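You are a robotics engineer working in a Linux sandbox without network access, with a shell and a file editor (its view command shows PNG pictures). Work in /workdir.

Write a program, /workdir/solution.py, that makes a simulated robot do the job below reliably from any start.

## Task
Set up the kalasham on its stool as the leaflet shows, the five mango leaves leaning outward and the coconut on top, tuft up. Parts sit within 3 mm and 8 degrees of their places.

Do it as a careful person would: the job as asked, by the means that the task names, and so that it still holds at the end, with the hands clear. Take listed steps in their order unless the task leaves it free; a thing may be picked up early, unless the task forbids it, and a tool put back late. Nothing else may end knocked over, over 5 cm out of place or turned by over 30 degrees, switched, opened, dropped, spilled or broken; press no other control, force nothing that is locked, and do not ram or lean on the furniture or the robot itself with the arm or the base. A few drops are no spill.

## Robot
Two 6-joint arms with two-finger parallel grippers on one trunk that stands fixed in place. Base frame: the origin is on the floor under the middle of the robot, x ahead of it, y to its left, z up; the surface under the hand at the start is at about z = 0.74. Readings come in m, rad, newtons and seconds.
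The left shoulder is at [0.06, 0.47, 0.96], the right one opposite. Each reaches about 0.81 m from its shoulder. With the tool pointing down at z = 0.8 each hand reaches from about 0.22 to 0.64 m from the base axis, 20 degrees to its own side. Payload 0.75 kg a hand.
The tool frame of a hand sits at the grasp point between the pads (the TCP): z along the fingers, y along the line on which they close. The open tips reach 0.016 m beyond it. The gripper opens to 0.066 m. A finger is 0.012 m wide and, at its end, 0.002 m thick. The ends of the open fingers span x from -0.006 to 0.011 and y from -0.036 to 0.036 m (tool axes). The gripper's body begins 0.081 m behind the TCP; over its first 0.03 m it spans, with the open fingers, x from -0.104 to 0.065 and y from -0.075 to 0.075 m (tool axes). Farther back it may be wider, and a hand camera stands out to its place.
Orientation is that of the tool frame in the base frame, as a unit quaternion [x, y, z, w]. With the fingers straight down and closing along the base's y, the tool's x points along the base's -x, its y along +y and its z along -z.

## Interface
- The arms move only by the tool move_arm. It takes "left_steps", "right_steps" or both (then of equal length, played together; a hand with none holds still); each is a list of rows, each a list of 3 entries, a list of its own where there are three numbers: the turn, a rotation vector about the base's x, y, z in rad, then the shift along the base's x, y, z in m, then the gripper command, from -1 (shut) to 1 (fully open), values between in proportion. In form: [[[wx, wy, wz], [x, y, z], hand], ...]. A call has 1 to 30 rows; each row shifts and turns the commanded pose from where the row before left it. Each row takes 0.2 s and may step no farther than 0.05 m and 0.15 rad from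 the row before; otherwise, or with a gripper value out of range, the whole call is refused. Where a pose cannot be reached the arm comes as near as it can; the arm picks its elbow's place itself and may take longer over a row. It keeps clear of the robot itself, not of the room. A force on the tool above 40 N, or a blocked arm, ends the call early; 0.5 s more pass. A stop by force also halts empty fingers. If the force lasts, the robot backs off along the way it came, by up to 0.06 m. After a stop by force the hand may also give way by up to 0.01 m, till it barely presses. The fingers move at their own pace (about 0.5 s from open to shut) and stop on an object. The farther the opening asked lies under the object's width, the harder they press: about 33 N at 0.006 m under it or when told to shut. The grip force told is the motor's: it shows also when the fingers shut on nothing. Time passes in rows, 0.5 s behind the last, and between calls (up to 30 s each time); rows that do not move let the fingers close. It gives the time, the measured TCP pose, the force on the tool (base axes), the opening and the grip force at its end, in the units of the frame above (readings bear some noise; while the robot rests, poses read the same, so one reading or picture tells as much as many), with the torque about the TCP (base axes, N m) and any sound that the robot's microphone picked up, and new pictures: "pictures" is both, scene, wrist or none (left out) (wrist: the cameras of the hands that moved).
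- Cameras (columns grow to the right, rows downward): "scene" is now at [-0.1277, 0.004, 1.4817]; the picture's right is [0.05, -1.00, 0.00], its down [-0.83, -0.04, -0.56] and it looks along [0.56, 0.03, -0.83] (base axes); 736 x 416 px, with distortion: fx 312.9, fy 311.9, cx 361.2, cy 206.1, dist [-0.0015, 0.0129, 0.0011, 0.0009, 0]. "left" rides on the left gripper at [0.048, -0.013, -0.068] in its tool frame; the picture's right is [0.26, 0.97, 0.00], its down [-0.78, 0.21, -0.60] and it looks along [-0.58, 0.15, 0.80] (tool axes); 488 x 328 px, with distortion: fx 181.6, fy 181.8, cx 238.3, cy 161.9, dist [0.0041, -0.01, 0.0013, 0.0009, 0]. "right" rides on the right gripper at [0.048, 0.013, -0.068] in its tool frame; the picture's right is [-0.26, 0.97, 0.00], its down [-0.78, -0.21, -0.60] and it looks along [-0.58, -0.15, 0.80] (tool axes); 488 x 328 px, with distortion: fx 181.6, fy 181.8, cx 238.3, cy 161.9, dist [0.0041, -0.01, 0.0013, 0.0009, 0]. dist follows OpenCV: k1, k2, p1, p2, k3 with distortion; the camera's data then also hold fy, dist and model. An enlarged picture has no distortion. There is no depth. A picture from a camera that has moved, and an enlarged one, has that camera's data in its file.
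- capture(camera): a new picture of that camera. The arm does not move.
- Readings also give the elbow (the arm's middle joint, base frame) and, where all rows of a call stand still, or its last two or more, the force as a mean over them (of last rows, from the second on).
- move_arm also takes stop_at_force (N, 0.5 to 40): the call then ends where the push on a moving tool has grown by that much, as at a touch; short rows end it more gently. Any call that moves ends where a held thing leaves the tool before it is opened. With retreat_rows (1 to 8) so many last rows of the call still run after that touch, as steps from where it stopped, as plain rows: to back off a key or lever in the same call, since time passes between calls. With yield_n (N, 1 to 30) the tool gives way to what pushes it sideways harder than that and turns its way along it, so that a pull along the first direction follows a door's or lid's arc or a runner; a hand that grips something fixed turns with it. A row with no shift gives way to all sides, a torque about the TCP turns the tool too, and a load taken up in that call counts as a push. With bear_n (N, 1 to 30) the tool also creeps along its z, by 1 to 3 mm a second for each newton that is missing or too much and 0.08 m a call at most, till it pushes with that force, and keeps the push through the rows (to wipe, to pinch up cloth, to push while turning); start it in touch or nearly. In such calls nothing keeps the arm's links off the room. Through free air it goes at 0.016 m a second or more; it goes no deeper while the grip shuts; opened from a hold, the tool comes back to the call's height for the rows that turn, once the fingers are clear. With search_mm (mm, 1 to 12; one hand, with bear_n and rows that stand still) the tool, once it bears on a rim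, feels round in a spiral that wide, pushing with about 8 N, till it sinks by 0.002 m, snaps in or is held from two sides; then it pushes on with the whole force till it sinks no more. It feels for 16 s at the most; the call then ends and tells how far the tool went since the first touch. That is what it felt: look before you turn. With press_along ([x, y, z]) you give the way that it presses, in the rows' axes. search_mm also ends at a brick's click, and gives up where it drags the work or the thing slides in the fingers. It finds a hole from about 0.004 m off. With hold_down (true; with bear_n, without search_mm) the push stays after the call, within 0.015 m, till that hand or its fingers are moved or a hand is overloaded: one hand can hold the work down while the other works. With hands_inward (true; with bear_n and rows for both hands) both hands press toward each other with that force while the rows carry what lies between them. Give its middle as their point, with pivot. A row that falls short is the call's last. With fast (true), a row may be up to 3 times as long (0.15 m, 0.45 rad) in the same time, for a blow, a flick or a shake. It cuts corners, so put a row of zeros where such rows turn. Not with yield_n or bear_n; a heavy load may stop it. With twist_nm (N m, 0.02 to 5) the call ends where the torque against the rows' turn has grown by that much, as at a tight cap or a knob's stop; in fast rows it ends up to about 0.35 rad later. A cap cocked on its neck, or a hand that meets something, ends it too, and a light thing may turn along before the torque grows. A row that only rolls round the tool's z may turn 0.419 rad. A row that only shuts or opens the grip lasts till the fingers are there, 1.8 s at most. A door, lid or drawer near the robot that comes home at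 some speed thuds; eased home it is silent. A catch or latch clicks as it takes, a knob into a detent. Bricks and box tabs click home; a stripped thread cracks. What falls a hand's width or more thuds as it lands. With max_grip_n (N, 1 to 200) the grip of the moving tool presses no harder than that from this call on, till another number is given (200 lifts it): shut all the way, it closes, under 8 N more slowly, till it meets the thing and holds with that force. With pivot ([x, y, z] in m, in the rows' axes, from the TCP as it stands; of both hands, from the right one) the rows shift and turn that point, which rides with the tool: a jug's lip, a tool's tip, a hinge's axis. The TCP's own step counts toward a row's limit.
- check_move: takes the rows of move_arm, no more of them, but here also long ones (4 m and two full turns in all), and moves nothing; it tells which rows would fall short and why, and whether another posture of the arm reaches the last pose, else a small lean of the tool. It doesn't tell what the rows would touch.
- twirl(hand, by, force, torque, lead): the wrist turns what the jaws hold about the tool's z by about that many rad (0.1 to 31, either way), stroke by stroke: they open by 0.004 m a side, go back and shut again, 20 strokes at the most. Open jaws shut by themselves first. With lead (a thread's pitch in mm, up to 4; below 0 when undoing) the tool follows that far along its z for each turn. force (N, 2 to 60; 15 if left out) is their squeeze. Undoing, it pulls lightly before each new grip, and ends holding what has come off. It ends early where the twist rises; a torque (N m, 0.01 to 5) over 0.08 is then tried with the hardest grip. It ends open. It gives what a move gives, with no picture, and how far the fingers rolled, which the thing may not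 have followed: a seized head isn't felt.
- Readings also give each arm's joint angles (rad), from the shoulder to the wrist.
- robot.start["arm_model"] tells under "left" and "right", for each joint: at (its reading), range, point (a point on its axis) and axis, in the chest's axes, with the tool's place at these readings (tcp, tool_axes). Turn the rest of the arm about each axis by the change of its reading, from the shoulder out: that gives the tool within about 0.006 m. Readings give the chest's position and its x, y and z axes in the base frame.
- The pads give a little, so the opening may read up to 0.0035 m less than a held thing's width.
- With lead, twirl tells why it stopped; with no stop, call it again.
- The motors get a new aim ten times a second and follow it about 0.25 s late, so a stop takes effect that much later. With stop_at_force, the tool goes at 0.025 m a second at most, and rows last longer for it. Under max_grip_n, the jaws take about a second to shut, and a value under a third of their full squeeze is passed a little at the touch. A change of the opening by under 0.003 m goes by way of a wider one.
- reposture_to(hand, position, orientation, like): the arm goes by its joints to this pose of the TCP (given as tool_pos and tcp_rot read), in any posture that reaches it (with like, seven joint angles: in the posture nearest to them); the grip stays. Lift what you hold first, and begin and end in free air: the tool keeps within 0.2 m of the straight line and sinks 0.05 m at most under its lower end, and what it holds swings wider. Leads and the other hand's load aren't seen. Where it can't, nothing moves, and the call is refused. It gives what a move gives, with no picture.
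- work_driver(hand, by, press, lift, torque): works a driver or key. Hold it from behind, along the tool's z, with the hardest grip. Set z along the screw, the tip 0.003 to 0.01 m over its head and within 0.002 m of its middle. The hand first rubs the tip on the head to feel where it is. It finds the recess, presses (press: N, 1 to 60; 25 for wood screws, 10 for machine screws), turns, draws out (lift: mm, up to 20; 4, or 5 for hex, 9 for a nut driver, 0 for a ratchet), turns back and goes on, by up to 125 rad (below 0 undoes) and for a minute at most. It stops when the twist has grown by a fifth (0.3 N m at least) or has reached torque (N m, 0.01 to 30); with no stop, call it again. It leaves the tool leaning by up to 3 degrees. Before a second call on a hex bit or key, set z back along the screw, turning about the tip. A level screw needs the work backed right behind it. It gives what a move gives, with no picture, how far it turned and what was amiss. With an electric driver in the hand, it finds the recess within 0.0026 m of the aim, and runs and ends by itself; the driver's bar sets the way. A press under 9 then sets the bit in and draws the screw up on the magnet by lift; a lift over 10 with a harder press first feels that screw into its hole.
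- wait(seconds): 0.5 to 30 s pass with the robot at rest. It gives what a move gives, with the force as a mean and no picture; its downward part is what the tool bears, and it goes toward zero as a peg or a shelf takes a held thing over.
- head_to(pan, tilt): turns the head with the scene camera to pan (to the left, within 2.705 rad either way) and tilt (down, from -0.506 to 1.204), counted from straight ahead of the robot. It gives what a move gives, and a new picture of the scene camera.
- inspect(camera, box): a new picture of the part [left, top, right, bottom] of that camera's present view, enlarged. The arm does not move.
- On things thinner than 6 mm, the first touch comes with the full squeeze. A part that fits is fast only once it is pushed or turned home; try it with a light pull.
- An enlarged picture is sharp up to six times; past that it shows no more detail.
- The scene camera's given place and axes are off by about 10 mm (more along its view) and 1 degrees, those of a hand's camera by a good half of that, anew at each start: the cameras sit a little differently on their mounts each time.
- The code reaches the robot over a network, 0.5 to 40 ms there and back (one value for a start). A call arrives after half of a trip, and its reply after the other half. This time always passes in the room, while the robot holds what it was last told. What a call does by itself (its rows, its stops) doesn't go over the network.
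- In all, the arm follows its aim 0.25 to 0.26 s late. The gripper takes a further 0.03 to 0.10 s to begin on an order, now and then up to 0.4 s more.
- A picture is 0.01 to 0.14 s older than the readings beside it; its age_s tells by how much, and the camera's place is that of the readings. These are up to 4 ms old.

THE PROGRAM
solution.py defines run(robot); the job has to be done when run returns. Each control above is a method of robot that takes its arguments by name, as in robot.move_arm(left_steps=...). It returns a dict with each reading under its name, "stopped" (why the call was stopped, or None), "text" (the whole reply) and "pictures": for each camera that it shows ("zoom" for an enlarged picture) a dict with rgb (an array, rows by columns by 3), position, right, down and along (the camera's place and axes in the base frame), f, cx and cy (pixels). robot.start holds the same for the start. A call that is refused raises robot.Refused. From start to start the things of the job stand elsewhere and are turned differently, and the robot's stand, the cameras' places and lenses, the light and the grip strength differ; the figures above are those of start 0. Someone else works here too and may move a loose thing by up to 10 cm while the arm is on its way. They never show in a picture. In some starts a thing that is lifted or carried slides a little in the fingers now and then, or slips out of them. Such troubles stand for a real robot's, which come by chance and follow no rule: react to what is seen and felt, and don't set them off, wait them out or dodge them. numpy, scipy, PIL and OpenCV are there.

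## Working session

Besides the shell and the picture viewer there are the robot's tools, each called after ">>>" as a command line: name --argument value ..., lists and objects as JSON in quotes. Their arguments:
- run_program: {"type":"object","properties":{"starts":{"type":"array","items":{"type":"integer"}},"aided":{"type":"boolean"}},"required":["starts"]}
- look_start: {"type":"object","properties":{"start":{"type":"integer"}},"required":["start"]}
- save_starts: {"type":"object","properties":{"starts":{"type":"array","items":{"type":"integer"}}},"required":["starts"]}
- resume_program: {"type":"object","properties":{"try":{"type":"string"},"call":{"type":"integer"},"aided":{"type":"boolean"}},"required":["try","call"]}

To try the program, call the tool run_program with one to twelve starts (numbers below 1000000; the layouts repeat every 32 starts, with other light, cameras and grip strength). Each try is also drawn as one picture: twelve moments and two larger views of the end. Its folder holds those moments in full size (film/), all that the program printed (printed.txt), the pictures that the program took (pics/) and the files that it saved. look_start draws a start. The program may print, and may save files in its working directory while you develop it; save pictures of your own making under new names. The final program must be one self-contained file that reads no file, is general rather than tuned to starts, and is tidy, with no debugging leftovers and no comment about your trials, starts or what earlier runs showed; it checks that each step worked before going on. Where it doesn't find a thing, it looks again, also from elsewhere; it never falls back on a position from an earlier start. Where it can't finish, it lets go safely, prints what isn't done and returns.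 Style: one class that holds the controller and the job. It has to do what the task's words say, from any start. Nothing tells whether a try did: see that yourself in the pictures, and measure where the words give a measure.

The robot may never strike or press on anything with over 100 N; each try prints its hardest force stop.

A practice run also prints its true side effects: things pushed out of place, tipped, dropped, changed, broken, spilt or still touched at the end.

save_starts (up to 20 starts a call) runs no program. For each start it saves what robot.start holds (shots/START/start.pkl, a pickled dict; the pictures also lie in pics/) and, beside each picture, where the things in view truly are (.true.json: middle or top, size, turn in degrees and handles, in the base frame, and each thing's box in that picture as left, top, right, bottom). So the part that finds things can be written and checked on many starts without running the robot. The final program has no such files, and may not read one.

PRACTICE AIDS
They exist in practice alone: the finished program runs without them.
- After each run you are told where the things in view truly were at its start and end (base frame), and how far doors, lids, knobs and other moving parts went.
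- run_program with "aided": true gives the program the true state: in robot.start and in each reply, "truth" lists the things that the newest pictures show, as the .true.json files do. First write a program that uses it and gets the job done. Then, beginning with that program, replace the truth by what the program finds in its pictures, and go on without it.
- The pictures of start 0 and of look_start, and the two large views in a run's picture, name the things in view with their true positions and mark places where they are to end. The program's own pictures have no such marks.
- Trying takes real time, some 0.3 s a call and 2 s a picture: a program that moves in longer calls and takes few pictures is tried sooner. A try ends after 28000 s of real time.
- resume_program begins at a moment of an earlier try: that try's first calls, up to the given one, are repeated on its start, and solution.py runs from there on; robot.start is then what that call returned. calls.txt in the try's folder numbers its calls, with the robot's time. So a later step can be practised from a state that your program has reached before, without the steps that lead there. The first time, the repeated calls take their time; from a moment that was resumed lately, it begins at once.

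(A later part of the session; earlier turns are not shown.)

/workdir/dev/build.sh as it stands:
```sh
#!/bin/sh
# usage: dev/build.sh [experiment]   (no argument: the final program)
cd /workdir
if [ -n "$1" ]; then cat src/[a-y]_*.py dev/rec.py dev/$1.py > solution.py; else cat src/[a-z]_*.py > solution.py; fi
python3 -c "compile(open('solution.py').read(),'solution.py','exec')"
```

```bash
cd /workdir; cat src/m_core.py src/n_route.py
```

```text
# ---------------------------------------------------------------- the controller and the job

class Setback(Exception):
    """A step didn't work out; the job looks again and goes on from what it sees."""


class Kalasham:
    """Builds the kalasham: it looks, plans, moves, and checks each step in its pictures."""

    patience = 30

    def __init__(self, robot):
        self.robot, self.reply = robot, robot.start
        self.random = np.random.default_rng(1)
        self.lens = {name: robot.start['pictures'][name] for name in ('scene',) + HANDS}
        self.mount = {hand: inverse(self.read_frame(hand)) @ camera_frame(self.lens[hand]) for hand in HANDS}
        self.nominal = {hand: make_arm(hand, self.mount[hand]) for hand in HANDS}
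        self.arm = dict(self.nominal)
        self.head = camera_frame(self.lens['scene'])
        self.opening = {hand: WIDEST for hand in HANDS}
        self.held = {hand: None for hand in HANDS}
        self.wanted, self.drag, self.aim = {}, {}, {}
        for hand in HANDS:
            self.start_over(hand)
        self.shapes = make_shapes()
        self.grasps = {kind: make_grasps(kind, self.shapes[kind]) for kind in SEATS}
        self.at = dict(trunk=np.eye(4))
        self.white, self.astray = {}, dict(stool=np.zeros(3))
        self.done, self.tried = [], []
        self.ready = False

    # ------------------------------------------------------------ readings and motion

    def read_frame(self, hand):
        return frame(Rotation.from_quat(self.reply[hand + '_tcp_rot']).as_matrix(), self.reply[hand + '_tool_pos'])

    def posture(self, hand, read=None):
        """The motor angles, from the tool's frame as it is read, which is finer than the joint readings."""
        joints = np.delete(self.reply[hand + '_joint angles'], 2) * np.where([1, 0, 0, 1, 0, 1], -SIDE[hand], 1)
        if abs(joints[4]) < 0.1:
            return joints
        read = self.read_frame(hand) if read is None else read
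        return joints + wrap(postures(self.nominal[hand], read, np.sign(joints[4])) - joints)

    def tool(self, hand):
        """Where the tool really is."""
        return linkage(self.arm[hand], self.posture(hand))[0]

    def width(self, hand):
        return self.reply[hand + '_grip_width']

    def reach(self, hand, T):
        """The posture for a tool frame."""
        q = postures(self.arm[hand], T)
        if np.min(slack(q)) < -0.05:
            raise Setback(f'the {hand} hand cannot reach there')
        return q

    def asked(self, hand, q):
        """The frame to ask for, so that the soft joints come to a posture."""
        arm = self.nominal[hand]
        return linkage(arm, q + FRICTION * self.drag[hand] + SAG * levers(arm, q, -0.1 * UP))[0]

    def start_over(self, hand):
        """Takes the arm's present posture for the one that it was sent to."""
        self.wanted[hand], self.drag[hand] = self.posture(hand), np.zeros(6)
        self.learn(hand, 0)

    def learn(self, hand, share):
        """Allows for a share of the last miss in the moves that follow."""
        self.aim[hand] = self.asked(hand, self.wanted[hand] + share * (self.posture(hand) - self.wanted[hand]))

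    def play(self, hand, way, still=0, **options):
        """Sends postures as rows, one each, and then rows that stand still."""
        grip = float(np.clip(2 * self.opening[hand] / WIDEST - 1, -1, 1))
        rows = []
        for q in way:
            self.drag[hand] = np.clip(self.drag[hand] + (q - self.wanted[hand]) / 0.004, -1, 1)
            last, T = self.aim[hand], self.asked(hand, q)
            self.wanted[hand], self.aim[hand] = q, T
            turn, shift = rotvec(T[:3, :3] @ last[:3, :3].T), (T - last)[:3, 3]
            count = int(max(length(turn) / 0.148, length(shift) / 0.049)) + 1
            rows += [[(turn / count).tolist(), (shift / count).tolist(), grip]] * count
        rows += [[[0, 0, 0], [0, 0, 0], grip]] * still
        for first in range(0, len(rows), 30):
            try:
                self.reply = self.robot.move_arm(**{hand + '_steps': rows[first:first + 30]}, **options)
            except self.robot.Refused as refusal:
                self.start_over(hand)
                raise Setback(f'a move of the {hand} arm was refused') from refusal
            if self.reply['stopped'] or 'out of reach' in self.reply['text']:
                self.start_over(hand)
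                if self.width(hand) < EMPTY:
                    self.held[hand] = None
                raise Setback(f'the {hand} arm stopped: {self.reply["stopped"] or "out of reach"}')

    def paced(self, hand, corners, pace=1.0):
        """Postures a row apart along a way from the last one through the corners, eased at both ends."""
        corners = np.vstack([self.wanted[hand], corners])
        fine = np.vstack([np.linspace(a, b, 24, endpoint=False) for a, b in zip(corners, corners[1:])] + [corners[-1]])
        T = linkage(self.nominal[hand], fine)[0]
        turn = length(rotvec(T[1:, :3, :3] @ np.swapaxes(T[:-1, :3, :3], 1, 2)))
        cost = np.max([length(np.diff(T[:, :3, 3], axis=0)) / 0.04, turn / 0.13,
                       np.abs(np.diff(fine, axis=0)).max(1) / 0.16], 0) / pace
        done = np.r_[0, np.cumsum(cost + 1e-9)]
        count = int(np.ceil(done[-1] + 0.7))
        shares = np.minimum(0.5 + 0.5 * np.minimum(np.arange(count), np.arange(count)[::-1]), 1)
        shares = shares if shares.sum() >= done[-1] else np.r_[shares[:1], 1, shares[1:]]
        at = np.cumsum(shares) / shares.sum() * done[-1]
        return np.column_stack([np.interp(at, done, column) for column in fine.T])

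    def move(self, hand, corners, pace=1.0, still=0):
        self.play(hand, self.paced(hand, corners, pace), still)

    def glide(self, hand, *frames, pace=0.15, still=1):
        """Moves the tool slowly and straight through frames near by."""
        self.move(hand, self.reach(hand, np.array(frames)), pace, still)

    def miss(self, hand, goal, point):
        """How far a point that rides with the tool is from where a tool frame would have it."""
        return carry(self.tool(hand), point) - carry(goal, point)

    def settle(self, hand, goal, onward, point=FINGERTIP, limit=0.8 * MM):
        """Brings the tool exactly to a frame, each joint running up the way that it will go on."""
        q, line = self.reach(hand, goal), unit((onward - goal)[:3, 3])
        run_up = np.where(self.reach(hand, onward) > q, -RUN_UP, RUN_UP)
        sideways = self.across(hand, q, q + run_up, point, line)
        run_up = run_up * np.clip(6 * MM / sideways, 0.6, 1)
        for attempt in range(6):
            way = list(self.paced(hand, q + run_up, 0.4))
            self.play(hand, way + [q + run_up * share for share in (1, 0.65, 0.3, 0)], still=2)
            off = self.miss(hand, goal, point)
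            if length(off - 0.6 * line * (off @ line)) < limit * (1 + attempt / 8):
                break
            self.learn(hand, 1 if attempt == 0 else 0.6)

    def across(self, hand, a, b, point, line):
        return length(np.cross(np.diff(carry(linkage(self.arm[hand], [a, b])[0], point), axis=0)[0], line))

    def grip(self, hand, opening):
        self.opening[hand] = min(opening, WIDEST)
        self.play(hand, [], still=5)

    # ------------------------------------------------------------ looking

    def eye(self, camera):
        """A view without a picture: what the camera would show now."""
        blind = [part for hand in HANDS for part in self.limbs(hand)[:1 if hand == camera else None]]
        view = dict(lens_view(self.lens[camera], self.head), camera=camera, blind=blind,
                    doubt=VIEW_DOUBT[camera != 'scene'])
        if camera != 'scene':
            view.update(q=self.posture(camera), T=self.tool(camera) @ self.arm[camera]['mount'])
        return view

    def look(self, camera, points=None, box=None):
        """An enlarged picture that holds the points, as a view from where the camera really is."""
        eye = self.eye(camera)
        size = np.array(eye['rgb'].shape[1::-1])
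        if points is not None:
            uv = np.clip(project(eye, points), 0, size)
            half = np.clip(((uv.max(0) - uv.min(0)) / 2 / size).max(), 1 / 12, 0.5) * size
            middle = np.clip((uv.max(0) + uv.min(0)) / 2, half, size - half)
            box = np.r_[middle - half, middle + half]
        box = [int(round(x)) for x in ((0, 0, *size) if box is None else box)]
        picture = self.robot.inspect(camera=camera, box=box)['pictures']['zoom']
        return dict(eye, **lens_view(picture, eye['T']), white=self.white.get(camera))

    def overview(self):
        """The whole work area through the head's camera, put together from enlarged pictures."""
        size = np.array(self.lens['scene']['rgb'].shape[1::-1])
        uv = np.clip(project(self.eye('scene'), WORK_AREA), 0, size)
        tile = size // 4
        counts = np.ceil((uv.max(0) - uv.min(0)) / (tile - 4)).astype(int)
        low = np.minimum(uv.min(0), size - tile)
        high = np.maximum(uv.max(0) - tile, low)
        corners = np.column_stack(combinations(*[np.linspace(*span) for span in zip(low, high, counts)])).astype(int)
        return dict(mosaic([self.look('scene', box=np.r_[corner, corner + tile]) for corner in corners]), doubt=doubt(0, 0))

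    # ------------------------------------------------------------ keeping clear

    def shape(self, name):
        return self.shapes[kind_of(name)]

    def holder(self, name):
        return next((hand for hand in HANDS if self.held[hand] and self.held[hand][0] == name), None)

    def where(self, name):
        """A thing's frame, also while it is held."""
        hand = self.holder(name)
        return self.at[name] if hand is None else self.tool(hand) @ self.held[hand][1]

    def note(self, name, T):
        if kind_of(name) in ('ring', 'marigold') and T[2, 2] < 0:
            T = T @ frame(spin(0, np.pi))
        hand = self.holder(name)
        if hand is None:
            self.at[name] = T
        else:
            self.held[hand] = (name, inverse(self.tool(hand)) @ T)

    def middle(self, name):
        return carry(self.where(name), self.shape(name)['middle'])

    def solids(self, *but):
        """The things that stand or lie somewhere, with their frames."""
        return [(self.shape(name), T) for name, T in self.at.items() if name not in but]

    def limbs(self, hand, q=None, opening=None):
        """An arm's parts with their frames, the fingers first."""
        T, elbow = linkage(self.arm[hand], self.posture(hand) if q is None else q)
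        wrist = carry(T, -WRIST_TO_TCP * UP)
        return [(make_fingers(self.width(hand) if opening is None else opening), T), (make_housing(), T),
                (make_limb(elbow, wrist), np.eye(4)), (make_limb(self.arm[hand]['shoulder'], elbow), np.eye(4))]

    def loads(self, *but):
        """What the hands hold, with its frames."""
        return [(self.shape(held[0]), self.where(held[0])) for held in self.held.values() if held and held[0] not in but]

    def obstacles(self, hand):
        return self.solids() + self.limbs(OTHER[hand]) + self.loads(*(self.held[hand] or ())[:1])

    def clearance(self, hand, q, things, opening=None, carried=None):
        """For each posture, the room that the arm has beyond what it should have."""
        T, elbow = linkage(self.arm[hand], q)
        if opening is None:
            opening = max(self.width(hand), self.opening[hand])
        forearm = np.linspace(elbow, carry(T, -WRIST_TO_TCP * UP), 7, axis=-2)
        free = np.minimum(gripper_room(T, opening, things), room(forearm, things, 0.08).min(-1) - 0.05)
        if carried is not None:
            free = np.minimum(free, room(carry(T @ carried[1], self.shape(carried[0])['sparse']), things).min(-1) - 4 * MM)
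        return free

    def sway(self, hand, a, b, q):
        """How far postures tip the tool beyond what the change from posture a to b calls for."""
        a, b, q = (linkage(self.arm[hand], posture)[0][..., 2, :3] for posture in (a, b, q))
        return (angle(q, a) + angle(q, b) - angle(a, b)) / 2

    def route(self, hand, goal, sway):
        """Corners of a clear way to a posture on which the tool sways no more than so far, or None."""
        arm, start, things = self.arm[hand], self.posture(hand), self.obstacles(hand)
        least = min(self.clearance(hand, np.array([start, goal]), things, carried=self.held[hand]).min() - 2 * MM, 0)

        def clear(a, b):
            """Only near its ends may the way be as tight as they are."""
            q = np.linspace(a, b, int(travel(a, b) / 0.012) + 2)
            needed = np.minimum(least + 0.15 * np.minimum(travel(q, start), travel(q, goal)), 10 * MM)
            return self.sway(hand, start, goal, q).max() < sway and all(
                (self.clearance(hand, q[part], things, carried=self.held[hand]) >= needed[part]).all()
                for part in (slice(1, None, 5), slice(None)))

        if clear(start, goal):
            return [goal]
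        reached = ([[start]], [[goal]])
        for attempt in range(160):
            mine, theirs = reached[attempt % 2], reached[1 - attempt % 2]
            way = mine[self.random.integers(len(mine))] if attempt > 40 else mine[0]
            step = self.random.normal([0, -0.3, 0, 0, 0, 0], [0.12, 0.15, 0.25, 0.2, 0.25, 0.2])
            step += self.random.uniform(0, 0.3) * (rest_posture(hand) - way[-1])
            via = np.clip(way[-1] + step * self.random.uniform(0.4, 1 + attempt / 60), LOWEST, HIGHEST)
            if sway < np.pi:
                last, T = linkage(arm, [way[-1], via])[0]
                via = postures(arm, frame(spin(2, self.random.normal(0, 0.5)) @ last[:3, :3], T[:3, 3]))
            if slack(via) < 0 or not clear(way[-1], via):
                continue
            mine.append(way + [via])
            for rest in sorted(theirs, key=lambda other: travel(other[-1], via))[:3]:
                if clear(via, rest[-1]):
                    corners = way + [via] + rest[::-1]
                    return (corners[::-1] if attempt % 2 else corners)[1:]
        return None

    def go(self, hand, goal, still=0):
        """Takes an arm to a posture, round whatever is in the way; a heavy load stays as upright as it can."""
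        if travel(goal, self.wanted[hand]) < 1e-3 and not still:
            return
        heavy = self.held[hand] and self.held[hand][0] in HEAVY
        for sway in (14 * DEG, 28 * DEG, 4) if heavy else (4,):
            corners = self.route(hand, goal, sway)
            if corners is not None:
                self.move(hand, corners, 0.7 if self.held[hand] else 1.0, still)
                return self.learn(hand, 0.5) if still else None
        raise Setback(f'no clear way for the {hand} arm')

    def rest(self, hand):
        """Takes an arm out of the way, without tipping what it holds."""
        if not self.held[hand]:
            return self.go(hand, rest_posture(hand))
        tool, spots = self.tool(hand), self.random.uniform((0.28, 0.2, 0.92), (0.5, 0.45, 1.05), (400, 3))
        R = spin(2, self.random.normal(0, 1, len(spots))) @ tool[:3, :3]
        q = postures(self.arm[hand], frame(R, spots * [1, SIDE[hand], 1]))
        q = q[slack(q) > 0.1]
        q = q[np.argsort(travel(q, self.wanted[hand]))[:40]]
        q = q[self.clearance(hand, q, self.obstacles(hand), carried=self.held[hand]) > 13 * MM]
        self.go(hand, q[0] if len(q) else rest_posture(hand), still=3)

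    def viewpoints(self, hand, target, near, far, lowest, count=1500):
        """Postures within reach from which a hand's camera sees a point ahead of its fingers."""
        rise, distance = self.random.uniform(lowest, 85 * DEG, count), self.random.uniform(near, far, (count, 1))
        out = heading(self.random.uniform(0, 2 * np.pi, count)) * np.cos(rise)[:, None] + np.sin(rise)[:, None] * UP
        R = axes(-out, self.random.standard_normal((count, 3))) @ spin(0, -self.random.uniform(12, 24, count) * DEG)
        q = postures(self.arm[hand], frame(R, target + out * distance) @ inverse(self.arm[hand]['mount']))
        return q[slack(q) > 0.08]
```

```bash
cd /workdir; cat src/p_look.py; cat dev/rec.py dev/t1.py dev/t2.py
```

```text
    # ------------------------------------------------------------ finding and measuring

    def ground(self):
        return [(self.shape(name), self.at[name]) for name in ('table', 'board', 'rack', 'stand', 'stool')]

    def veiled(self, views, *but):
        """The views with all that could hide something in them but the named things."""
        things = self.solids(*FURNITURE, *but) + self.loads(*but)
        return [dict(view, blind=view['blind'] + things) for view in views]

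    def looks(self, posts, points):
        """Views from posts: cameras, each with a posture that its hand is to take first, or with None."""
        views = [self.look(camera, points) for camera, q in posts if q is None]
        for hand, q in sorted([post for post in posts if post[1] is not None],
                              key=lambda post: travel(post[1], self.wanted[post[0]])):
            if travel(q, self.wanted[hand]) > 1e-3:
                self.go(hand, q, still=3)
            views.append(self.look(hand, points))
        return views

    def views(self, cameras, points, *but):
        return self.veiled([self.look(camera, points) for camera in cameras], *but)

    def extent(self, name, margin=10 * MM):
        P = carry(self.where(name), self.shape(name)['sparse'])
        return np.vstack([P + margin * way for way in np.vstack([np.eye(3), -np.eye(3)])])

    def measure(self, spreads, views, tries=3):
        """Fits things (name: doubt) to views and notes those that are there. Gives the worth of each fit."""
        parts, best = [(self.shape(name), self.where(name), spread) for name, spread in spreads.items()], None
        for attempt in range(tries):
            results, moved = fit(parts, views, seed=attempt)
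            results = [rated(kind_of(name), self.shape(name), result, moved) for name, result in zip(spreads, results)]
            if best is None or results[0]['worth'] > best[0]['worth']:
                best = results
            if best[0]['worth'] > 0.6:
                break
        for name, result in zip(spreads, best):
            if result['worth'] > SURE:
                self.note(name, result['T'])
        return [result['worth'] for result in best]

    def see(self, views, kind, near=None):
        """Notes the loose parts of a kind that views show, in place of those they should have shown. Gives their names."""
        loose = [name for name in PARTS if kind_of(name) == kind and name not in self.done and not self.holder(name)]
        former = [self.at.pop(name) for name in loose
                  if name in self.at and (near is None or kind != 'leaf' or length(self.middle(name) - near) < 0.09)]
        missing = [name for name in loose if name not in self.at]
        known = self.solids(*FURNITURE) + self.loads()
        found = find(views, kind, self.shapes[kind], len(missing), known, self.ground(), self.at['board'], near, former)
        for name, result in zip(missing, found):
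            self.note(name, result['T'])
        return missing[:len(found)]

    def survey(self, view, kinds=('coconut', 'pot', 'collar', 'marigold', 'ring', 'leaf')):
        view = dict(view, T=self.head, white=self.white['scene'])
        for kind in kinds:
            self.see([view], kind)

    def furnish(self, view):
        """Notes the board, and what stands by it, from the head's overview."""
        view = dict(view, T=self.head, white=self.white.get('scene', np.array([1.07, 1, 0.82])))
        board = guess_board(view)
        if board is None:
            raise Setback('the board is not in sight')
        (result,), _ = fit([(self.shapes['board'], board, doubt([4 * MM, 4 * MM, 0], [0, 0, DEG]))], [view])
        board = result['T']
        self.at.update(board=board, table=board, wall=board, rack=board, stand=board @ frame(p=(0.08, 0.31, 0.009)),
                       leaflet=guess_leaflet(view, board))
        for camera in ('scene',) + HANDS:
            white = table_white(view if camera == 'scene' else lens_view(self.lens[camera], camera_frame(self.lens[camera])), board)
            self.white[camera] = self.white.get('scene', view['white']) if white is None else white

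    def prepare(self):
        """Finds the board and the stool, calibrates on it and finds the parts."""
        for hand in HANDS:
            self.rest(hand)
        view = self.overview()
        self.furnish(view)
        stool = guess_stool(view)
        if stool is None:
            raise Setback('the stool is not in sight')
        self.at['stool'] = stool
        if not self.calibrate():
            raise Setback('the cameras could not be calibrated on the stool')
        self.furnish(view)
        self.at['stool'] = self.squared(self.at['stool'], view)
        self.survey(view)
        self.ready = True

    def squared(self, stool, view):
        """The stool's frame turned by whole dots, so that it suits the stool's sides."""
        best = best_turn(self.shapes['stool'], stool, np.arange(4) * 22.5, [dict(view, T=self.head)])['T']
        turn = bearing((inverse(stool) @ best)[:3, 0])
        return stool @ frame(spin(2, turn - wrap(turn, 22.5 * DEG)))

    def follow_stool(self):
        """Measures the stool again, looks for it if it has been moved, and takes what stands on it along."""
        old, level = self.at['stool'], doubt([2.5 * MM, 2.5 * MM, 0], [0, 0, 1.5 * DEG])
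        if self.measure({'stool': level}, self.views(['scene'], self.extent('stool', 15 * MM), 'stool'))[0] < SURE:
            view = self.overview()
            stool = guess_stool(view)
            if stool is None:
                raise Setback('the stool is not in sight')
            stool = self.squared(stool, view)
            turn = wrap(bearing(stool[:3, 0]) - bearing(old[:3, 0]), 90 * DEG)
            self.at['stool'] = frame(spin(2, turn) @ old[:3, :3], np.r_[stool[:2, 3], old[2, 3]])
            for name in self.done:
                self.at[name] = self.at['stool'] @ inverse(old) @ self.at[name]
            self.measure({'stool': level}, self.views(['scene'], self.extent('stool', 15 * MM), 'stool'))

    def look_down(self, spot):
        """Views of a place on the table: from the nearer hand if one can see it, and from the head."""
        points = spot + box_skin(0, np.array([0.12, 0.12, 0.02]), 1)
        for hand in HANDS:
            self.rest(hand)
        views = [self.look('scene', points)]
        for hand in sorted(HANDS, key=lambda hand: -SIDE[hand] * spot[1]):
            if self.held[hand]:
                continue
            self.opening[hand] = WIDEST
            q = self.viewpoints(hand, spot, 0.18, 0.24, 35 * DEG)[:200]
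            q = q[self.clearance(hand, q, self.obstacles(hand)) > 10 * MM]
            eyes = (linkage(self.arm[hand], q)[0] @ self.arm[hand]['mount'])[:, :3, 3]
            others = [thing for thing in self.solids(*FURNITURE) if length(carry(thing[1], thing[0]['middle']) - spot) > 0.04]
            free = room(np.linspace(spot + 20 * MM * UP, eyes, 14), others).min(0)
            worth = np.minimum(free, 0.02) * 30 + 2 * unit(eyes - spot)[:, 2] - 0.5 * travel(q, self.wanted[hand])
            if len(q):
                self.go(hand, q[worth.argmax()], still=3)
                return [self.look(hand, points)] + views
        return views

    def locate(self, name):
        """Looks at a loose part from close by. Gives the names of the parts of its kind that lie there."""
        spot = self.middle(name)
        return self.see(self.look_down(spot), kind_of(name), spot)

    def search(self, name):
        """Looks for a part that isn't where it was: with the head, then along the table with the hands."""
        for hand in HANDS:
            self.rest(hand)
        self.survey(self.overview(), [kind_of(name)])
        for y, x in zip(*combinations((-0.3, -0.45, -0.15, 0.0, 0.15, 0.3, 0.45), (0.09, -0.09))):
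            if any(kind_of(other) == kind_of(name) and other in self.at and other not in self.done for other in PARTS):
                return
            spot = carry(self.at['board'], (x, y, 0))
            self.see(self.look_down(spot), kind_of(name), spot)
        raise Setback(f'the {kind_of(name)} is not to be found')

    def insight(self, camera, T, parts, focus, things):
        """What a camera at a frame would tell of where each of the parts (shape, frame) is about a point."""
        view, gains = dict(lens_view(self.lens[camera], T), blind=[]), []
        for shape, at in parts:
            others = before(view, shape, at, things + [part for part in parts if part[1] is not at])
            P, _, normal, _ = outline(view, shape, at, others)
            J = normal_motion(view, P, normal, focus)[:, :3] * np.exp(-length(P - focus) / 0.05)[:, None] * MM
            gains.append(J.T @ J * ((4.8 if camera == 'scene' else 2.7) * facing(view, shape, at)) ** 2)
        return np.array(gains)

    def best_view(self, hand, q, parts, focus, things, near, known=0):
        """Of some postures, one near a given one in which a hand's camera and the head's add most to what is known
        of parts (shape, frame) about a point. Gives it, and what each of the two cameras tells there."""
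        options = []
        for posture in q:
            limbs = self.limbs(hand, posture, self.opening[hand])
            mine = self.insight(hand, limbs[0][1] @ self.arm[hand]['mount'], parts, focus, things + limbs[:1])
            head = self.insight('scene', self.head, parts, focus, things + limbs)
            cost = blur(known + mine + head) + 0.3 * blur(mine) + 0.15 * travel(posture, near)
            options.append((cost, posture, mine, head))
        return min(options, key=lambda option: option[0])[1:]

    def lookouts(self, hand, parts, focus, things, known=0):
        """Posts that tell where parts (shape, frame) are about a point: the head, and one or two of a free hand."""
        self.opening[hand] = WIDEST
        q = self.viewpoints(hand, focus, 0.16, 0.26, 8 * DEG, 3000)[:300]
        q = q[self.clearance(hand, q, things + parts) > 12 * MM]
        eyes = (linkage(self.arm[hand], q)[0] @ self.arm[hand]['mount'])[:, :3, 3]
        in_sight = 20 * room(np.linspace(focus + 0.25 * (eyes - focus), eyes, 12), things).min(0)
        posts, other, near = [('scene', None)], self.head[:3, 3], self.wanted[hand]
        for _ in range(min(len(q), 2)):
            promise = (np.sin(angle(eyes - focus, other - focus)) + in_sight - 0.3 * travel(q, near)
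                       + self.random.uniform(0, 0.3, len(q)))
            near, mine, head = self.best_view(hand, q[np.argsort(-promise)[:12]], parts, focus, things, near, known)
            known, other = known + mine, eyes[travel(q, near).argmin()]
            posts.append((hand, near))
            if blur(known + head) < 0.62:
                break
        return posts


# ======== development harness
import pickle, time, sys, os, traceback, copy
np.set_printoptions(precision=3, suppress=True, linewidth=170)
TRUE=dict(ring='pot ring',pot='kalasham pot',marigold='marigold',collar='collar',coconut='coconut',leaf='mango',stool='stool')
STATE=('arm','head','mount','nominal','at','held','opening','wanted','drag','aim','white','done','reply','lens','random')
class Recorder:
    def __init__(s,robot):
        s.robot=robot; s.start=robot.start; s.Refused=robot.Refused; s.n=0; s.file=open('log.pkl','wb'); s.truth={}; s.keep(robot.start); s.put('start',{},robot.start)
    def keep(s,r):
        if r.get('truth'): s.truth=r['truth']
    def put(s,name,kw,r):
        r=dict(r); r['pictures']={c:{k:v for k,v in p.items() if k!='rgb'} for c,p in r.get('pictures',{}).items()}
        pickle.dump((name,kw,r),s.file); s.file.flush()
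    def __getattr__(s,name):
        def call(**kw):
            r=getattr(s.robot,name)(**kw); s.n+=1; s.put(name,kw,r); s.keep(r)
            odd=[l for l in r.get('text','').split('\n') if 'reach' in l or 'sound' in l or 'hear' in l or 'microphone' in l]
            if r.get('stopped') or odd:
                with open('log.txt','a') as f: print('!! call',s.n,r.get('stopped'),odd,file=f)
            return r
        return call
def true(robot,name): return [t for t in robot.start['truth'] if name in t['name']]
def slim(view): return {k:v for k,v in view.items() if k not in('tones','blind','hsv')}
def drawn(view,items,size=330):
    im=np.ascontiguousarray(view['rgb'][...,::-1]); al=[outline(view,sh,T,[it for j,it in enumerate(items) if j!=k]) for k,(sh,T) in enumerate(items)]
    a=np.vstack([project(view,carry(T,sh['sparse'])) for sh,T in items]); a=np.clip(a,0,im.shape[1::-1]); c=(a.min(0)+a.max(0))/2; h=max((a.max(0)-a.min(0)).max()/2*1.25,20); k=size/2/h
    im=cv2.warpAffine(im,np.column_stack([k*np.eye(2),size/2-k*c]),(size,size),flags=cv2.INTER_CUBIC)
    for P,uv,n,kind in al:
        for p in uv: cv2.circle(im,tuple(int(x*16) for x in (p-c)*k+size/2),12,(255,255,0),-1,cv2.LINE_AA,4)
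    return im
_mf,_ml=make_fingers,make_limb
def make_fingers(o): return dict(_mf(o),tag=('make_fingers',o))
def make_limb(a,b): return dict(_ml(a,b),tag=('make_limb',a,b))
RATED=[]; _rated=rated
def rated(kind,shape,result,views):
    r=_rated(kind,shape,result,views); RATED.append((r,views)); return r
class Dev(Kalasham):
    def say(s,*a):
        with open('log.txt','a') as f: print('%4d %4.0fs'%(s.robot.n,s.reply['clock']),*a,file=f)
    def look(s,*a,**k):
        v=super().look(*a,**k); v['call']=s.robot.n; return v
    def packed(s,v):
        names={id(x):n for n,x in s.shapes.items()}
        d={k:v[k] for k in('T','f','c','camera','q','white','doubt','call') if k in v}
        d['blind']=[(names.get(id(x)) or x.get('tag',('make_housing',)),T) for x,T in v['blind']]
        if v['rgb'].shape[1]>800: d['rgb']=v['rgb']
        return d
    def state(s):
        d={k:getattr(s,k) for k in vars(s) if k not in('robot','shapes','grasps')}; d['reply']={k:v for k,v in s.reply.items() if k!='pictures'}
        d['lens']={c:dict(p,rgb=np.zeros(p['rgb'].shape[:2]+(0,),np.uint8)) for c,p in s.lens.items()}; return d
    def snap(s,tag,*args):
        os.makedirs('snap',exist_ok=True); pickle.dump((s.state(),args,s.robot.truth),open('snap/%04d_%s.pkl'%(s.robot.n,tag),'wb'))
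    def versus(s,name):
        t=[x for x in s.robot.truth if TRUE.get(kind_of(name),'?') in x['name']]
        if not t or not(name in s.at or s.holder(name)): return ''
        c=s.middle(name)+getattr(s,'gauge',0); x=min(t,key=lambda x:length(c-x['centre'])); T=s.where(name)
        return 'err%s tilt %.0f/%d'%(((c-x['centre'])*1000).round().astype(int),angle(T[:3,2],UP)/DEG,x['tilt'])
    def picture(s,tag,names,views):
        items=[(s.shape(n),s.where(n)) for n in names if n in s.at or s.holder(n)]
        if items: os.makedirs('fits',exist_ok=True); cv2.imwrite('fits/%04d_%s.jpg'%(s.robot.n,tag),np.hstack([drawn(v,items) for v in views]),[1,88])
    def best_rated(s,step=1):
        r=RATED[:]; RATED.clear(); i=max(range(0,len(r),step),key=lambda i:r[i][0]['worth']); return r[i:i+step],len(r)//step
    def measure(s,spreads,views,*a):
        RATED.clear(); old={n:s.where(n) for n in spreads}; s.snap('measure',spreads,[s.packed(v) for v in views]); w=super().measure(spreads,views,*a); R,tries=s.best_rated(len(spreads))
        for n,(r,v) in zip(spreads,R): s.say('  fit',n,'%.2f'%r['worth'],' '.join('%.2f/%d'%x for x in r['per_view']),'moved %.1fmm %.1f°'%(length(carry(old[n],s.shape(n)['middle'])-carry(r['T'],s.shape(n)['middle']))*1000,angle(old[n][:3,2],r['T'][:3,2])/DEG),s.versus(n))
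        s.picture(list(spreads)[0],spreads,R[0][1]); return w
    def measure_load(s,hand,*a):
        RATED.clear(); name,G=s.held[hand]; s.snap('load',hand); ok=super().measure_load(hand,*a); ((r,v),),tries=s.best_rated(); D=inverse(s.tool(hand))@r['T']
        s.say('  load',name,'%.2f'%r['worth'],' '.join('%.2f/%d'%x for x in r['per_view']),'tries',tries,'shift',((carry(D@inverse(G),FINGERTIP)-FINGERTIP)*1000).round(1),'turn',(rotvec((D@inverse(G))[:3,:3])/DEG).round(),'w %.1f'%(s.width(hand)*1000),s.versus(name))
        s.picture('load',[name],v); return ok
    def see(s,views,kind,near=None):
        RATED.clear(); s.snap('see',[s.packed(v) for v in views],kind,near); f=super().see(views,kind,near)
        w=lambda n:max([r['worth'] for r,_ in RATED if length(carry(r['T'],s.shape(n)['middle'])-s.middle(n))<1e-5],default=0)
        s.say('  see',kind,views[0]['camera'],[n+' %.2f '%w(n)+s.versus(n) for n in f]); s.picture('see'+kind,f,views); return f
    def misfit(s,name):
        m=super().misfit(name); T,S=s.where(name),s.seat_for(name); s.say('  misfit',name,((T-S)[:3,3]*1000).round(1),'%.1f°'%(m[2]/DEG)); return m
    def settle(s,hand,goal,onward,point=FINGERTIP,*a,**k):
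        n=s.robot.n; super().settle(hand,goal,onward,point,*a,**k); s.say('  settle x%d'%(s.robot.n-n),(s.miss(hand,goal,point)*1000).round(1))
    def grip(s,hand,opening):
        goal=linkage(s.arm[hand],s.wanted[hand])[0]; a=s.miss(hand,goal,FINGERTIP); super().grip(hand,opening)
        s.say('  grip',hand,'miss',(a*1000).round(1),'->',(s.miss(hand,goal,FINGERTIP)*1000).round(1),'w %.1f'%(s.width(hand)*1000),'F',s.reply[hand+'_finger_force'],'lean %.0f'%(angle(goal[:3,2],-UP)/DEG))
    def approach(s,hand,name,g): s.say('approach',hand,name,'w%.0f'%(g['width']*1000),'tip',(carry(g['at'],FINGERTIP)*1000).round(),'cost %.1f'%g['cost']); super().approach(hand,name,g)
    def place(s,hand,*a): s.say('place',hand,s.held[hand][0]); return super().place(hand,*a)
    def route(s,hand,goal,sway):
        r=super().route(hand,goal,sway)
        if r is None: s.say('  no route',hand,'%.0f'%(sway/DEG))
        return r
    def lookouts(s,*a,**k):
        p=super().lookouts(*a,**k); s.say('  posts',len(p)-1); return p
    def centre_marigold(s): s.say('CENTRE marigold'); return super().centre_marigold()
    def put_down(s,hand): s.say('put down',hand); return super().put_down(hand)
    def pass_over(s,hand): s.say('pass',hand); return super().pass_over(hand)
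    def seated(s,name,*a):
        ok=super().seated(name,*a); s.say('SEATED' if ok else 'NOT SEATED',name,(s.astray[name][:2]*1000).round(1) if name in('ring','pot','collar','coconut') else ''); return ok
    def calibrate(s):
        ok=super().calibrate(); t=[x for x in s.robot.start.get('truth',[]) if 'stool' in x['name']]
        if t: s.gauge=np.r_[(t[0]['centre']-s.at['stool'][:3,3])[:2],0]
        s.say('calibrated',ok,getattr(s,'gauge',None)); return ok
    def report(s,t): s.say('SETBACK' if 'Setback' in t else 'END',t)
    def review(s): s.snap('review'); s.say('review'); super().review(); s.say('reviewed',s.done)
    def advance(s,name): s.snap('advance',name); return super().advance(name)
def run(robot):
    k=Dev(Recorder(robot)); t0=time.process_time(); k.patience=5
    k.work(); k.finish(); k.say('cpu',time.process_time()-t0); print(len(k.done),'done')
RESUME={467:'016_start39/snap/0467_review.pkl'}
def run(robot):
    import json
    key=min(RESUME,key=lambda n:abs(pickle.load(open('/workdir/runs/'+RESUME[n],'rb'))[0]['reply']['clock']-robot.start['clock']))
    state=pickle.load(open('/workdir/runs/'+RESUME[key],'rb'))[0]
    k=Dev.__new__(Dev); k.tried=[]; k.__dict__.update(state); k.robot=Recorder(robot); k.reply=robot.start
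    k.shapes=make_shapes(); k.grasps={kind:make_grasps(kind,k.shapes[kind]) for kind in SEATS}
    t0=time.process_time(); k.patience=4
    k.work(); k.finish(); k.say('cpu',time.process_time()-t0); print(len(k.done),'done')
```

```bash
cd /workdir; cat dev/dry.py dev/p1.py dev/fake.py
```

```text
"runs the job on a kinematic stand-in with blank pictures, to catch slips of the pen"
import p1, tools
from p1 import *
exec(compile(open('/workdir/dev/rec.py').read(),'rec.py','exec'),tools.__dict__)
from tools import Dev, Recorder, os
def inspect(s,camera,box):
    p=dict(s.start['pictures'][camera]); z=p['rgb'].shape[1]/(box[2]-box[0])
    p.update(rgb=np.full_like(p['rgb'],100),f=p['f']*z,cx=(p['cx']-box[0])*z,cy=(p['cy']-box[1])*z); return dict(pictures=dict(zoom=p))
Fake.inspect=inspect
tools._rated=lambda kind,shape,result,views:dict(result,worth=1)
class Dry(Dev):
    def see(s,views,kind,near=None): return [n for n in PARTS if kind_of(n)==kind and n in s.at and n not in s.done and length(s.middle(n)-near)<.09]
    def asked(s,hand,q): return linkage(s.nominal[hand],q)[0]
    def pinch(s,hand,tool,grasp): s.gw=grasp['width']; super().pinch(hand,tool,grasp)
    def grip(s,hand,opening): super().grip(hand,opening or s.gw)
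tools.fit=lambda parts,views,search=True,seed=0:([dict(T=p[1],match=1,count=50,per_view=[(1,25)]*len(views)) for p in parts],views)
def dry(n,quiet=False):
    w=world(n); os.makedirs('/tmp/dry',exist_ok=True); f=Fake('runs/011_start34'); os.chdir('/tmp/dry')
    k=Dry(Recorder(f)); k.at=w.at; k.robot.truth={}; k.white={c:np.ones(3) for c in k.lens}; fails=0; t0=time.process_time(); log=[]
    k.snap=k.picture=lambda *a:None
    if quiet: k.say=lambda *a:log.append(a[0])
    for h in HANDS: k.rest(h)
    k.ready=True; k.patience=4; k.report=lambda t:print(n,t); k.work(); k.finish()
    os.chdir('/workdir'); print(n,'done',len(k.done),'clock %.0f'%k.reply['clock'],'calls',k.robot.n,'cpu %.0f'%(time.process_time()-t0),'pass',log.count('pass'),'put',log.count('put down'),flush=True)
def quiet(n): dry(n,True)
if __name__=='__main__':
    cv2.setNumThreads(1); A=[int(a) for a in sys.argv[1:]]
    if len(A)==1: dry(A[0])
    else:
        from multiprocessing import Pool
        Pool(2).map(quiet,A or range(32),1)
"offline planning statistics on the 32 layouts (true poses; leaves: rolled by guess)"
from tools import *
import json
from fake import Fake
NAME=dict(ring='pot ring',pot='kalasham pot',marigold='marigold',collar='collar',coconut='coconut')
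def world(n):
    k=Kalasham(Fake('runs/011_start34')); t=json.load(open(glob.glob(f'shots/{n}/pics/*scene.true.json')[0]))['things']
    b=tr(t,'board')[0]; B=frame(spin(2,b['yaw']*DEG+np.pi/2),np.r_[b['centre'][:2],FELT]); st=tr(t,'stool')[0]
    k.at.update(board=B,table=B,wall=B,rack=B,stand=B@frame(p=(0.08,0.31,0.009)),leaflet=B@frame(spin(1,27*DEG),(0.22,0,-0.009)),stool=frame(spin(2,st['yaw']*DEG),np.r_[st['centre'][:2],STOOL_TOP]))
    rng=np.random.default_rng(n); ground=[(k.shapes[x],B) for x in('table','board','rack')]
    for name,s in NAME.items():
        x=tr(t,s)
        if not x: x=[dict(centre=[.6,.3,.8],yaw=0,tilt=0)]
        x=x[0]; R=spin(2,x['yaw']*DEG)@spin(1,x['tilt']*DEG); k.at[name]=frame(R,x['centre']-R@k.shapes[name]['middle'])
    for name,x in zip(LEAVES,tr(t,'mango')):
        roll=np.arccos(np.clip(np.cos(x['tilt']*DEG)/np.cos(54.6*DEG),-1,1))*rng.choice([-1,1])
        R=spin(2,x['yaw']*DEG)@(spin(0,roll)@spin(1,54.6*DEG) if x['tilt']>20 else np.eye(3)); T=frame(R,x['centre']-R@k.shapes['leaf']['middle'])
        k.at[name]=lowered(k.shapes['leaf'],T,-UP,ground) if x['tilt']>20 else T
    for h in HANDS: k.wanted[h]=rest_posture(h)
    return k
def one(n):
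    k=world(n); txt='%2d '%n; t0=time.process_time()
    for name in PARTS:
        if name not in k.at: continue
        c,h,g=k.best_grasp(name,k.at[name]); txt+='%s '%name[:3]
        if h is None: txt+='NOPICK '; seat=k.next_seats(name)[0]
        else:
            txt+='%s%.1f'%(h[0],c)+('w' if name in LEAVES and g['width']>.02 else 's' if name in LEAVES and g['width']>.0025 else 'f' if name=='pot' and g['width']<.02 else ''); del k.at[name]
            for it in range(3):
                p=k.placing(h,name,g['holds'][None],np.array([g['width']]))[0]
                if p.min()<np.inf: break
                k.held[h]=(name,inverse(g['holds'])); k.reply=dict(k.reply,**{h+'_grip_width':g['width']})
                if name in LEAVES:
                    m=k.meeting(h); k.held[h]=None
                    if m is None: txt+='>NOMEET'; break
                    h=OTHER[h]; g=m[1]; txt+='>'+h[0]
                else:
                    T=k.spare_place(h); k.held[h]=None
                    if T is None: txt+='>NOSPOT'; break
                    c,h,g=k.best_grasp(name,T); txt+='>%s%.1f'%(h[0],c)
            txt+='(%.1f) '%p.min(); seat=k.next_seats(name)[p.argmin()]
        k.at[name]=seat; k.done.append(name)
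    print(txt+'%.0fs'%(time.process_time()-t0),flush=True)
if __name__=='__main__':
    cv2.setNumThreads(1)
    from multiprocessing import Pool
    Pool(2).map(one,[int(a) for a in sys.argv[1:]] or range(32),1)
"A kinematic stand-in for the robot, to catch slips of the pen before a run: pictures are blank."
from tools import *
class Refused(Exception): pass
class Fake:
    Refused=Refused
    def __init__(s,folder):
        s.start=with_rgb(load_log(folder)[0][2]); s.r=dict(s.start); s.k=Kalasham(s); s.q={h:s.k.posture(h) for h in HANDS}; s.T={h:s.k.read_frame(h) for h in HANDS}
    def move_arm(s,**kw):
        s.r=dict(s.r)
        for h in HANDS:
            for w,d,g in kw.get(h+'_steps',[]):
                assert length(w)<=0.15 and length(d)<=0.05,(w,d)
                s.T[h]=frame(rot(w)@s.T[h][:3,:3],s.T[h][:3,3]+d); s.q[h]=s.q[h]+wrap(postures(s.k.nominal[h],s.T[h])-s.q[h]); s.r[h+'_grip_width']=(g+1)*0.033; s.r['clock']+=0.2
            s.r[h+'_tool_pos']=s.T[h][:3,3]; s.r[h+'_tcp_rot']=Rotation.from_matrix(s.T[h][:3,:3]).as_quat()
            s.r[h+'_joint angles']=np.insert(s.q[h]*np.where([1,0,0,1,0,1],-SIDE[h],1),2,0)
        return s.r
```

```bash
cd /workdir; export OMP_NUM_THREADS=1 OPENBLAS_NUM_THREADS=1; dev/build.sh t1; rm -f /tmp/dry/log.txt; time python3 dev/dry.py 0 2>&1 | tail -20; time python3 dev/p1.py 2>&1 | sort -n
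```

```text
0 Setback: the ring does not go into its place.
0 Setback: the ring does not go into its place.
0 Setback: the ring does not go into its place.
0 Setback: the ring does not go into its place.
0 Setback: the ring does not go into its place.
0 Not in place: ring, pot, marigold, collar, leaf1, leaf2, leaf3, leaf4, leaf5, coconut.
0 done 0 clock 307 calls 524 cpu 18 pass 0 put 0
 0 rin r1.4(0.5) pot l0.6f(0.0) mar l0.7(0.1) col r1.3(0.1) lea r8.8w(0.2) lea r5.2>l>r>l(inf) lea r6.6>l(0.2) lea r4.0(0.3) lea r4.9>l(0.0) coc l0.6(0.0) 5s
 1 rin l2.2(0.9) pot l0.6f(0.1) mar l0.9(0.1) col r1.5(0.2) lea r5.1s(0.8) lea r2.6w(0.2) lea r1.1(0.1) lea r7.0w>l(0.0) lea r5.6>l>r>l(inf) coc l5.5>r0.5(0.0) 9s
 2 rin l3.0(0.9) pot r0.5f(0.0) mar l4.9>r0.8(0.1) col r1.4(0.1) lea r1.9w(0.2) lea r2.8(0.1) lea r2.9(0.5) lea r5.4>l(0.1) lea r5.7w>l(0.0) coc l0.8(0.1) 11s
 3 rin l1.5(0.7) pot r0.6f(0.0) mar l1.2(0.3) col r0.8(0.0) lea r1.8w(0.0) lea r5.8>l(0.1) lea r1.8(0.0) lea r1.7w(0.1) lea r5.6>l(0.1) coc NOPICK 3s
 4 rin l1.5(0.6) pot l0.7f(0.0) mar l0.7(0.1) col r1.3(0.2) lea r5.9>l(0.1) lea l4.6s(0.9) lea r1.7(0.1) lea r6.0>l(0.2) lea r6.0w>l(0.7) coc l4.7>l0.4(0.0) 9s
 5 rin r1.2(0.4) pot l0.5f(0.0) mar l0.7(0.1) col r1.3(0.1) lea r5.4>l(0.3) lea l5.9>r(0.1) lea r1.4(0.0) lea r2.2(0.1) lea r5.9w>l(0.0) coc l0.5(0.0) 4s
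 6 rin l1.2(0.4) pot l0.5f(0.0) mar l0.6(0.1) col r0.9(0.0) lea r1.3(0.1) lea NOPICK lea r1.5(0.0) lea r4.1(0.8) lea r3.6(0.6) coc l0.5(0.0) 3s
 7 rin l1.1(0.4) pot l0.6f(0.0) mar l0.6(0.1) col r1.3(0.1) lea r5.4>l>r(0.6) lea r5.8>l>r>l(inf) lea r2.4(0.1) lea r5.5>l(0.0) lea r5.4>l(0.2) coc l0.5(0.1) 6s
 8 rin r1.8(0.4) pot l0.7f(0.1) mar l1.3(0.1) col r1.1(0.1) lea r6.4>l(1.1) lea r3.7s(0.5) lea r0.8(0.1) lea r2.1w(0.3) lea r5.7w>l(0.0) coc l4.7>r0.5(0.0) 8s
 9 rin r1.2(0.4) pot l0.7f(0.1) mar l1.0(0.2) col r1.2(0.1) lea r2.2(0.1) lea r2.0w(0.1) lea r5.9w>l(0.0) lea r1.1(0.0) lea r5.7>l(0.0) coc l0.9(0.1) 4s
10 rin l1.8(0.6) pot l0.6f(0.0) mar l0.8(0.1) col r1.3(0.1) lea l1.1(0.2) lea r5.8>l>r>l(inf) lea NOPICK lea r5.7>l(0.0) lea r7.0w>l(0.0) coc NOPICK 4s
11 rin r1.5(0.6) pot l0.9f(0.2) mar l1.3(0.2) col r1.3(0.2) lea r1.5w(0.2) lea r5.7w>l>r(0.1) lea NOPICK lea r5.7>l(0.1) lea NOPICK coc l0.8(0.1) 4s
12 rin l1.4(0.6) pot l0.6f(0.0) mar l0.6(0.1) col r1.4(0.1) lea r5.2>l(0.2) lea r1.2(0.1) lea r6.1w>l(0.0) lea r0.6(0.0) lea r2.8(0.8) coc l0.6(0.0) 4s
13 rin l1.2(0.5) pot l0.6f(0.0) mar l1.0(0.3) col r1.4(0.2) lea l1.8(0.4) lea l4.5s(1.1) lea r1.6(0.2) lea r1.1(0.1) lea r1.5(0.0) coc l0.6(0.0) 3s
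14 rin r1.4(0.7) pot r0.6f(0.0) mar l0.7(0.1) col l1.1(0.1) lea r3.1s(0.6) lea r6.8>l>r>l(inf) lea r1.3(0.1) lea r1.9(0.0) lea r5.4>l(0.0) coc l0.5(0.1) 6s
15 rin l1.6(0.8) pot l0.6f(0.0) mar l0.7(0.1) col r1.6(0.1) lea r6.1>l>r(0.4) lea r5.3>l>r>l(inf) lea r1.1(0.1) lea l1.8(0.0) lea r6.0w>l(0.3) coc l0.8(0.1) 6s
16 rin r1.9(0.6) pot l0.7f(0.1) mar l1.0(0.2) col r1.7(0.2) lea l1.8(0.2) lea r6.2w>l>r(0.7) lea r1.0(0.1) lea r6.8s>l(0.0) lea r6.3>l>r>l(inf) coc l0.9(0.1) 6s
17 rin r1.1(0.4) pot l0.5f(0.0) mar l1.2(0.3) col r1.3(0.1) lea r7.3>l(0.1) lea r5.6>l>r>l(inf) lea r2.9w(0.3) lea r1.4(0.2) lea r5.8>l(0.0) coc l0.4(0.0) 4s
18 rin r1.5(0.6) pot l1.1f(0.3) mar l1.4(0.3) col r1.3(0.1) lea r5.2>l>r(0.1) lea r5.8w>l>r(0.1) lea r1.4(0.1) lea r0.7(0.2) lea r2.3(0.5) coc l1.5(0.7) 4s
19 rin l1.1(0.4) pot l0.5f(0.0) mar l0.9(0.3) col r0.9(0.1) lea r8.9s>l(0.6) lea r6.3>l(0.1) lea r1.0(0.0) lea r1.5(0.0) lea r5.3>l(0.1) coc l0.6(0.0) 4s
20 rin l1.6(0.8) pot l0.7f(0.0) mar l0.6(0.1) col r1.8(0.3) lea r5.6>l(0.4) lea r1.1(0.1) lea r0.9(0.1) lea r6.5>l(0.0) lea r2.2(0.2) coc l0.4(0.0) 3s
21 rin l0.8(0.2) pot l0.5f(0.0) mar l0.6(0.1) col r0.9(0.1) lea r2.3(0.5) lea r2.0w(0.3) lea r3.1(0.7) lea r4.9s(0.5) lea r5.4>l(0.0) coc l1.2(0.2) 3s
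22 rin r2.1(0.4) pot l0.6f(0.0) mar l0.6(0.1) col r0.9(0.0) lea r5.5>l(0.1) lea r1.4(0.2) lea r1.6w(0.1) lea r1.1(0.0) lea r2.0(0.1) coc l0.6(0.0) 3s
23 rin r0.9(0.3) pot l0.6f(0.1) mar l1.1(0.2) col r1.0(0.1) lea r1.1(0.1) lea NOPICK lea r2.6(0.4) lea r0.8(0.1) lea r5.9w>l(0.0) coc NOPICK 3s
24 rin NOPICK pot l0.5f(0.0) mar l0.7(0.1) col r1.1(0.1) lea r0.9(0.1) lea r5.0>l(0.1) lea r1.8w(0.2) lea r3.0(0.0) lea r1.9(0.0) coc l0.4(0.0) 3s
25 rin l0.8(0.2) pot l0.5f(0.0) mar l0.7(0.0) col r1.1(0.1) lea r4.9>l(0.2) lea r2.1(0.3) lea r1.4(0.1) lea r1.9w(0.2) lea r6.3>l(0.1) coc NOPICK 4s
26 rin r1.2(0.4) pot l0.7f(0.1) mar r1.1(0.1) col r1.2(0.2) lea r5.2>l>r(0.2) lea r5.8w>l>r(0.0) lea r5.9w>l(0.0) lea r6.0w>l(0.1) lea r6.6>l>r(0.4) coc l5.2>r0.5(0.0) 9s
27 rin l1.2(0.5) pot l0.6f(0.0) mar l0.6(0.1) col l1.2(0.2) lea r6.4>l(0.0) lea r5.4>l>r>l(inf) lea r3.3(0.0) lea r6.2>l(0.0) lea r2.1(0.2) coc l1.1(0.1) 5s
28 rin l1.7(0.5) pot l0.6f(0.0) mar l0.8(0.1) col l1.4(0.2) lea r5.1>l(0.3) lea r5.3>l>r>l(inf) lea r5.9w>l(0.0) lea r3.1(0.5) lea r7.0w>l>r(0.4) coc l0.5(0.0) 5s
29 rin r2.1(0.5) pot l0.6f(0.1) mar l0.9(0.2) col r1.4(0.1) lea r5.2>l>r(0.8) lea r0.7(0.1) lea r5.9w>l(0.0) lea r6.9>l(0.0) lea r6.8(0.1) coc l0.8(0.1) 4s
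30 rin l3.3(1.1) pot l0.8f(0.2) mar l1.0(0.2) col r1.5(0.3) lea r5.7w>l(0.2) lea r2.6(0.1) lea r1.3(0.2) lea r6.1>l(0.0) lea r1.8(0.0) coc l0.9(0.2) 3s
31 rin r1.3(0.4) pot l0.5f(0.0) mar l0.7(0.1) col r1.2(0.2) lea r7.0>l>r(0.2) lea r7.5>l(0.8) lea r5.9w>l(0.0) lea r6.8s>l(0.1) lea r5.2>l(1.6) coc l0.4(0.0) 3s
real	0m22.896s
user	0m21.114s
sys	0m0.640s

real	1m37.243s
user	3m0.838s
sys	0m7.453s
```

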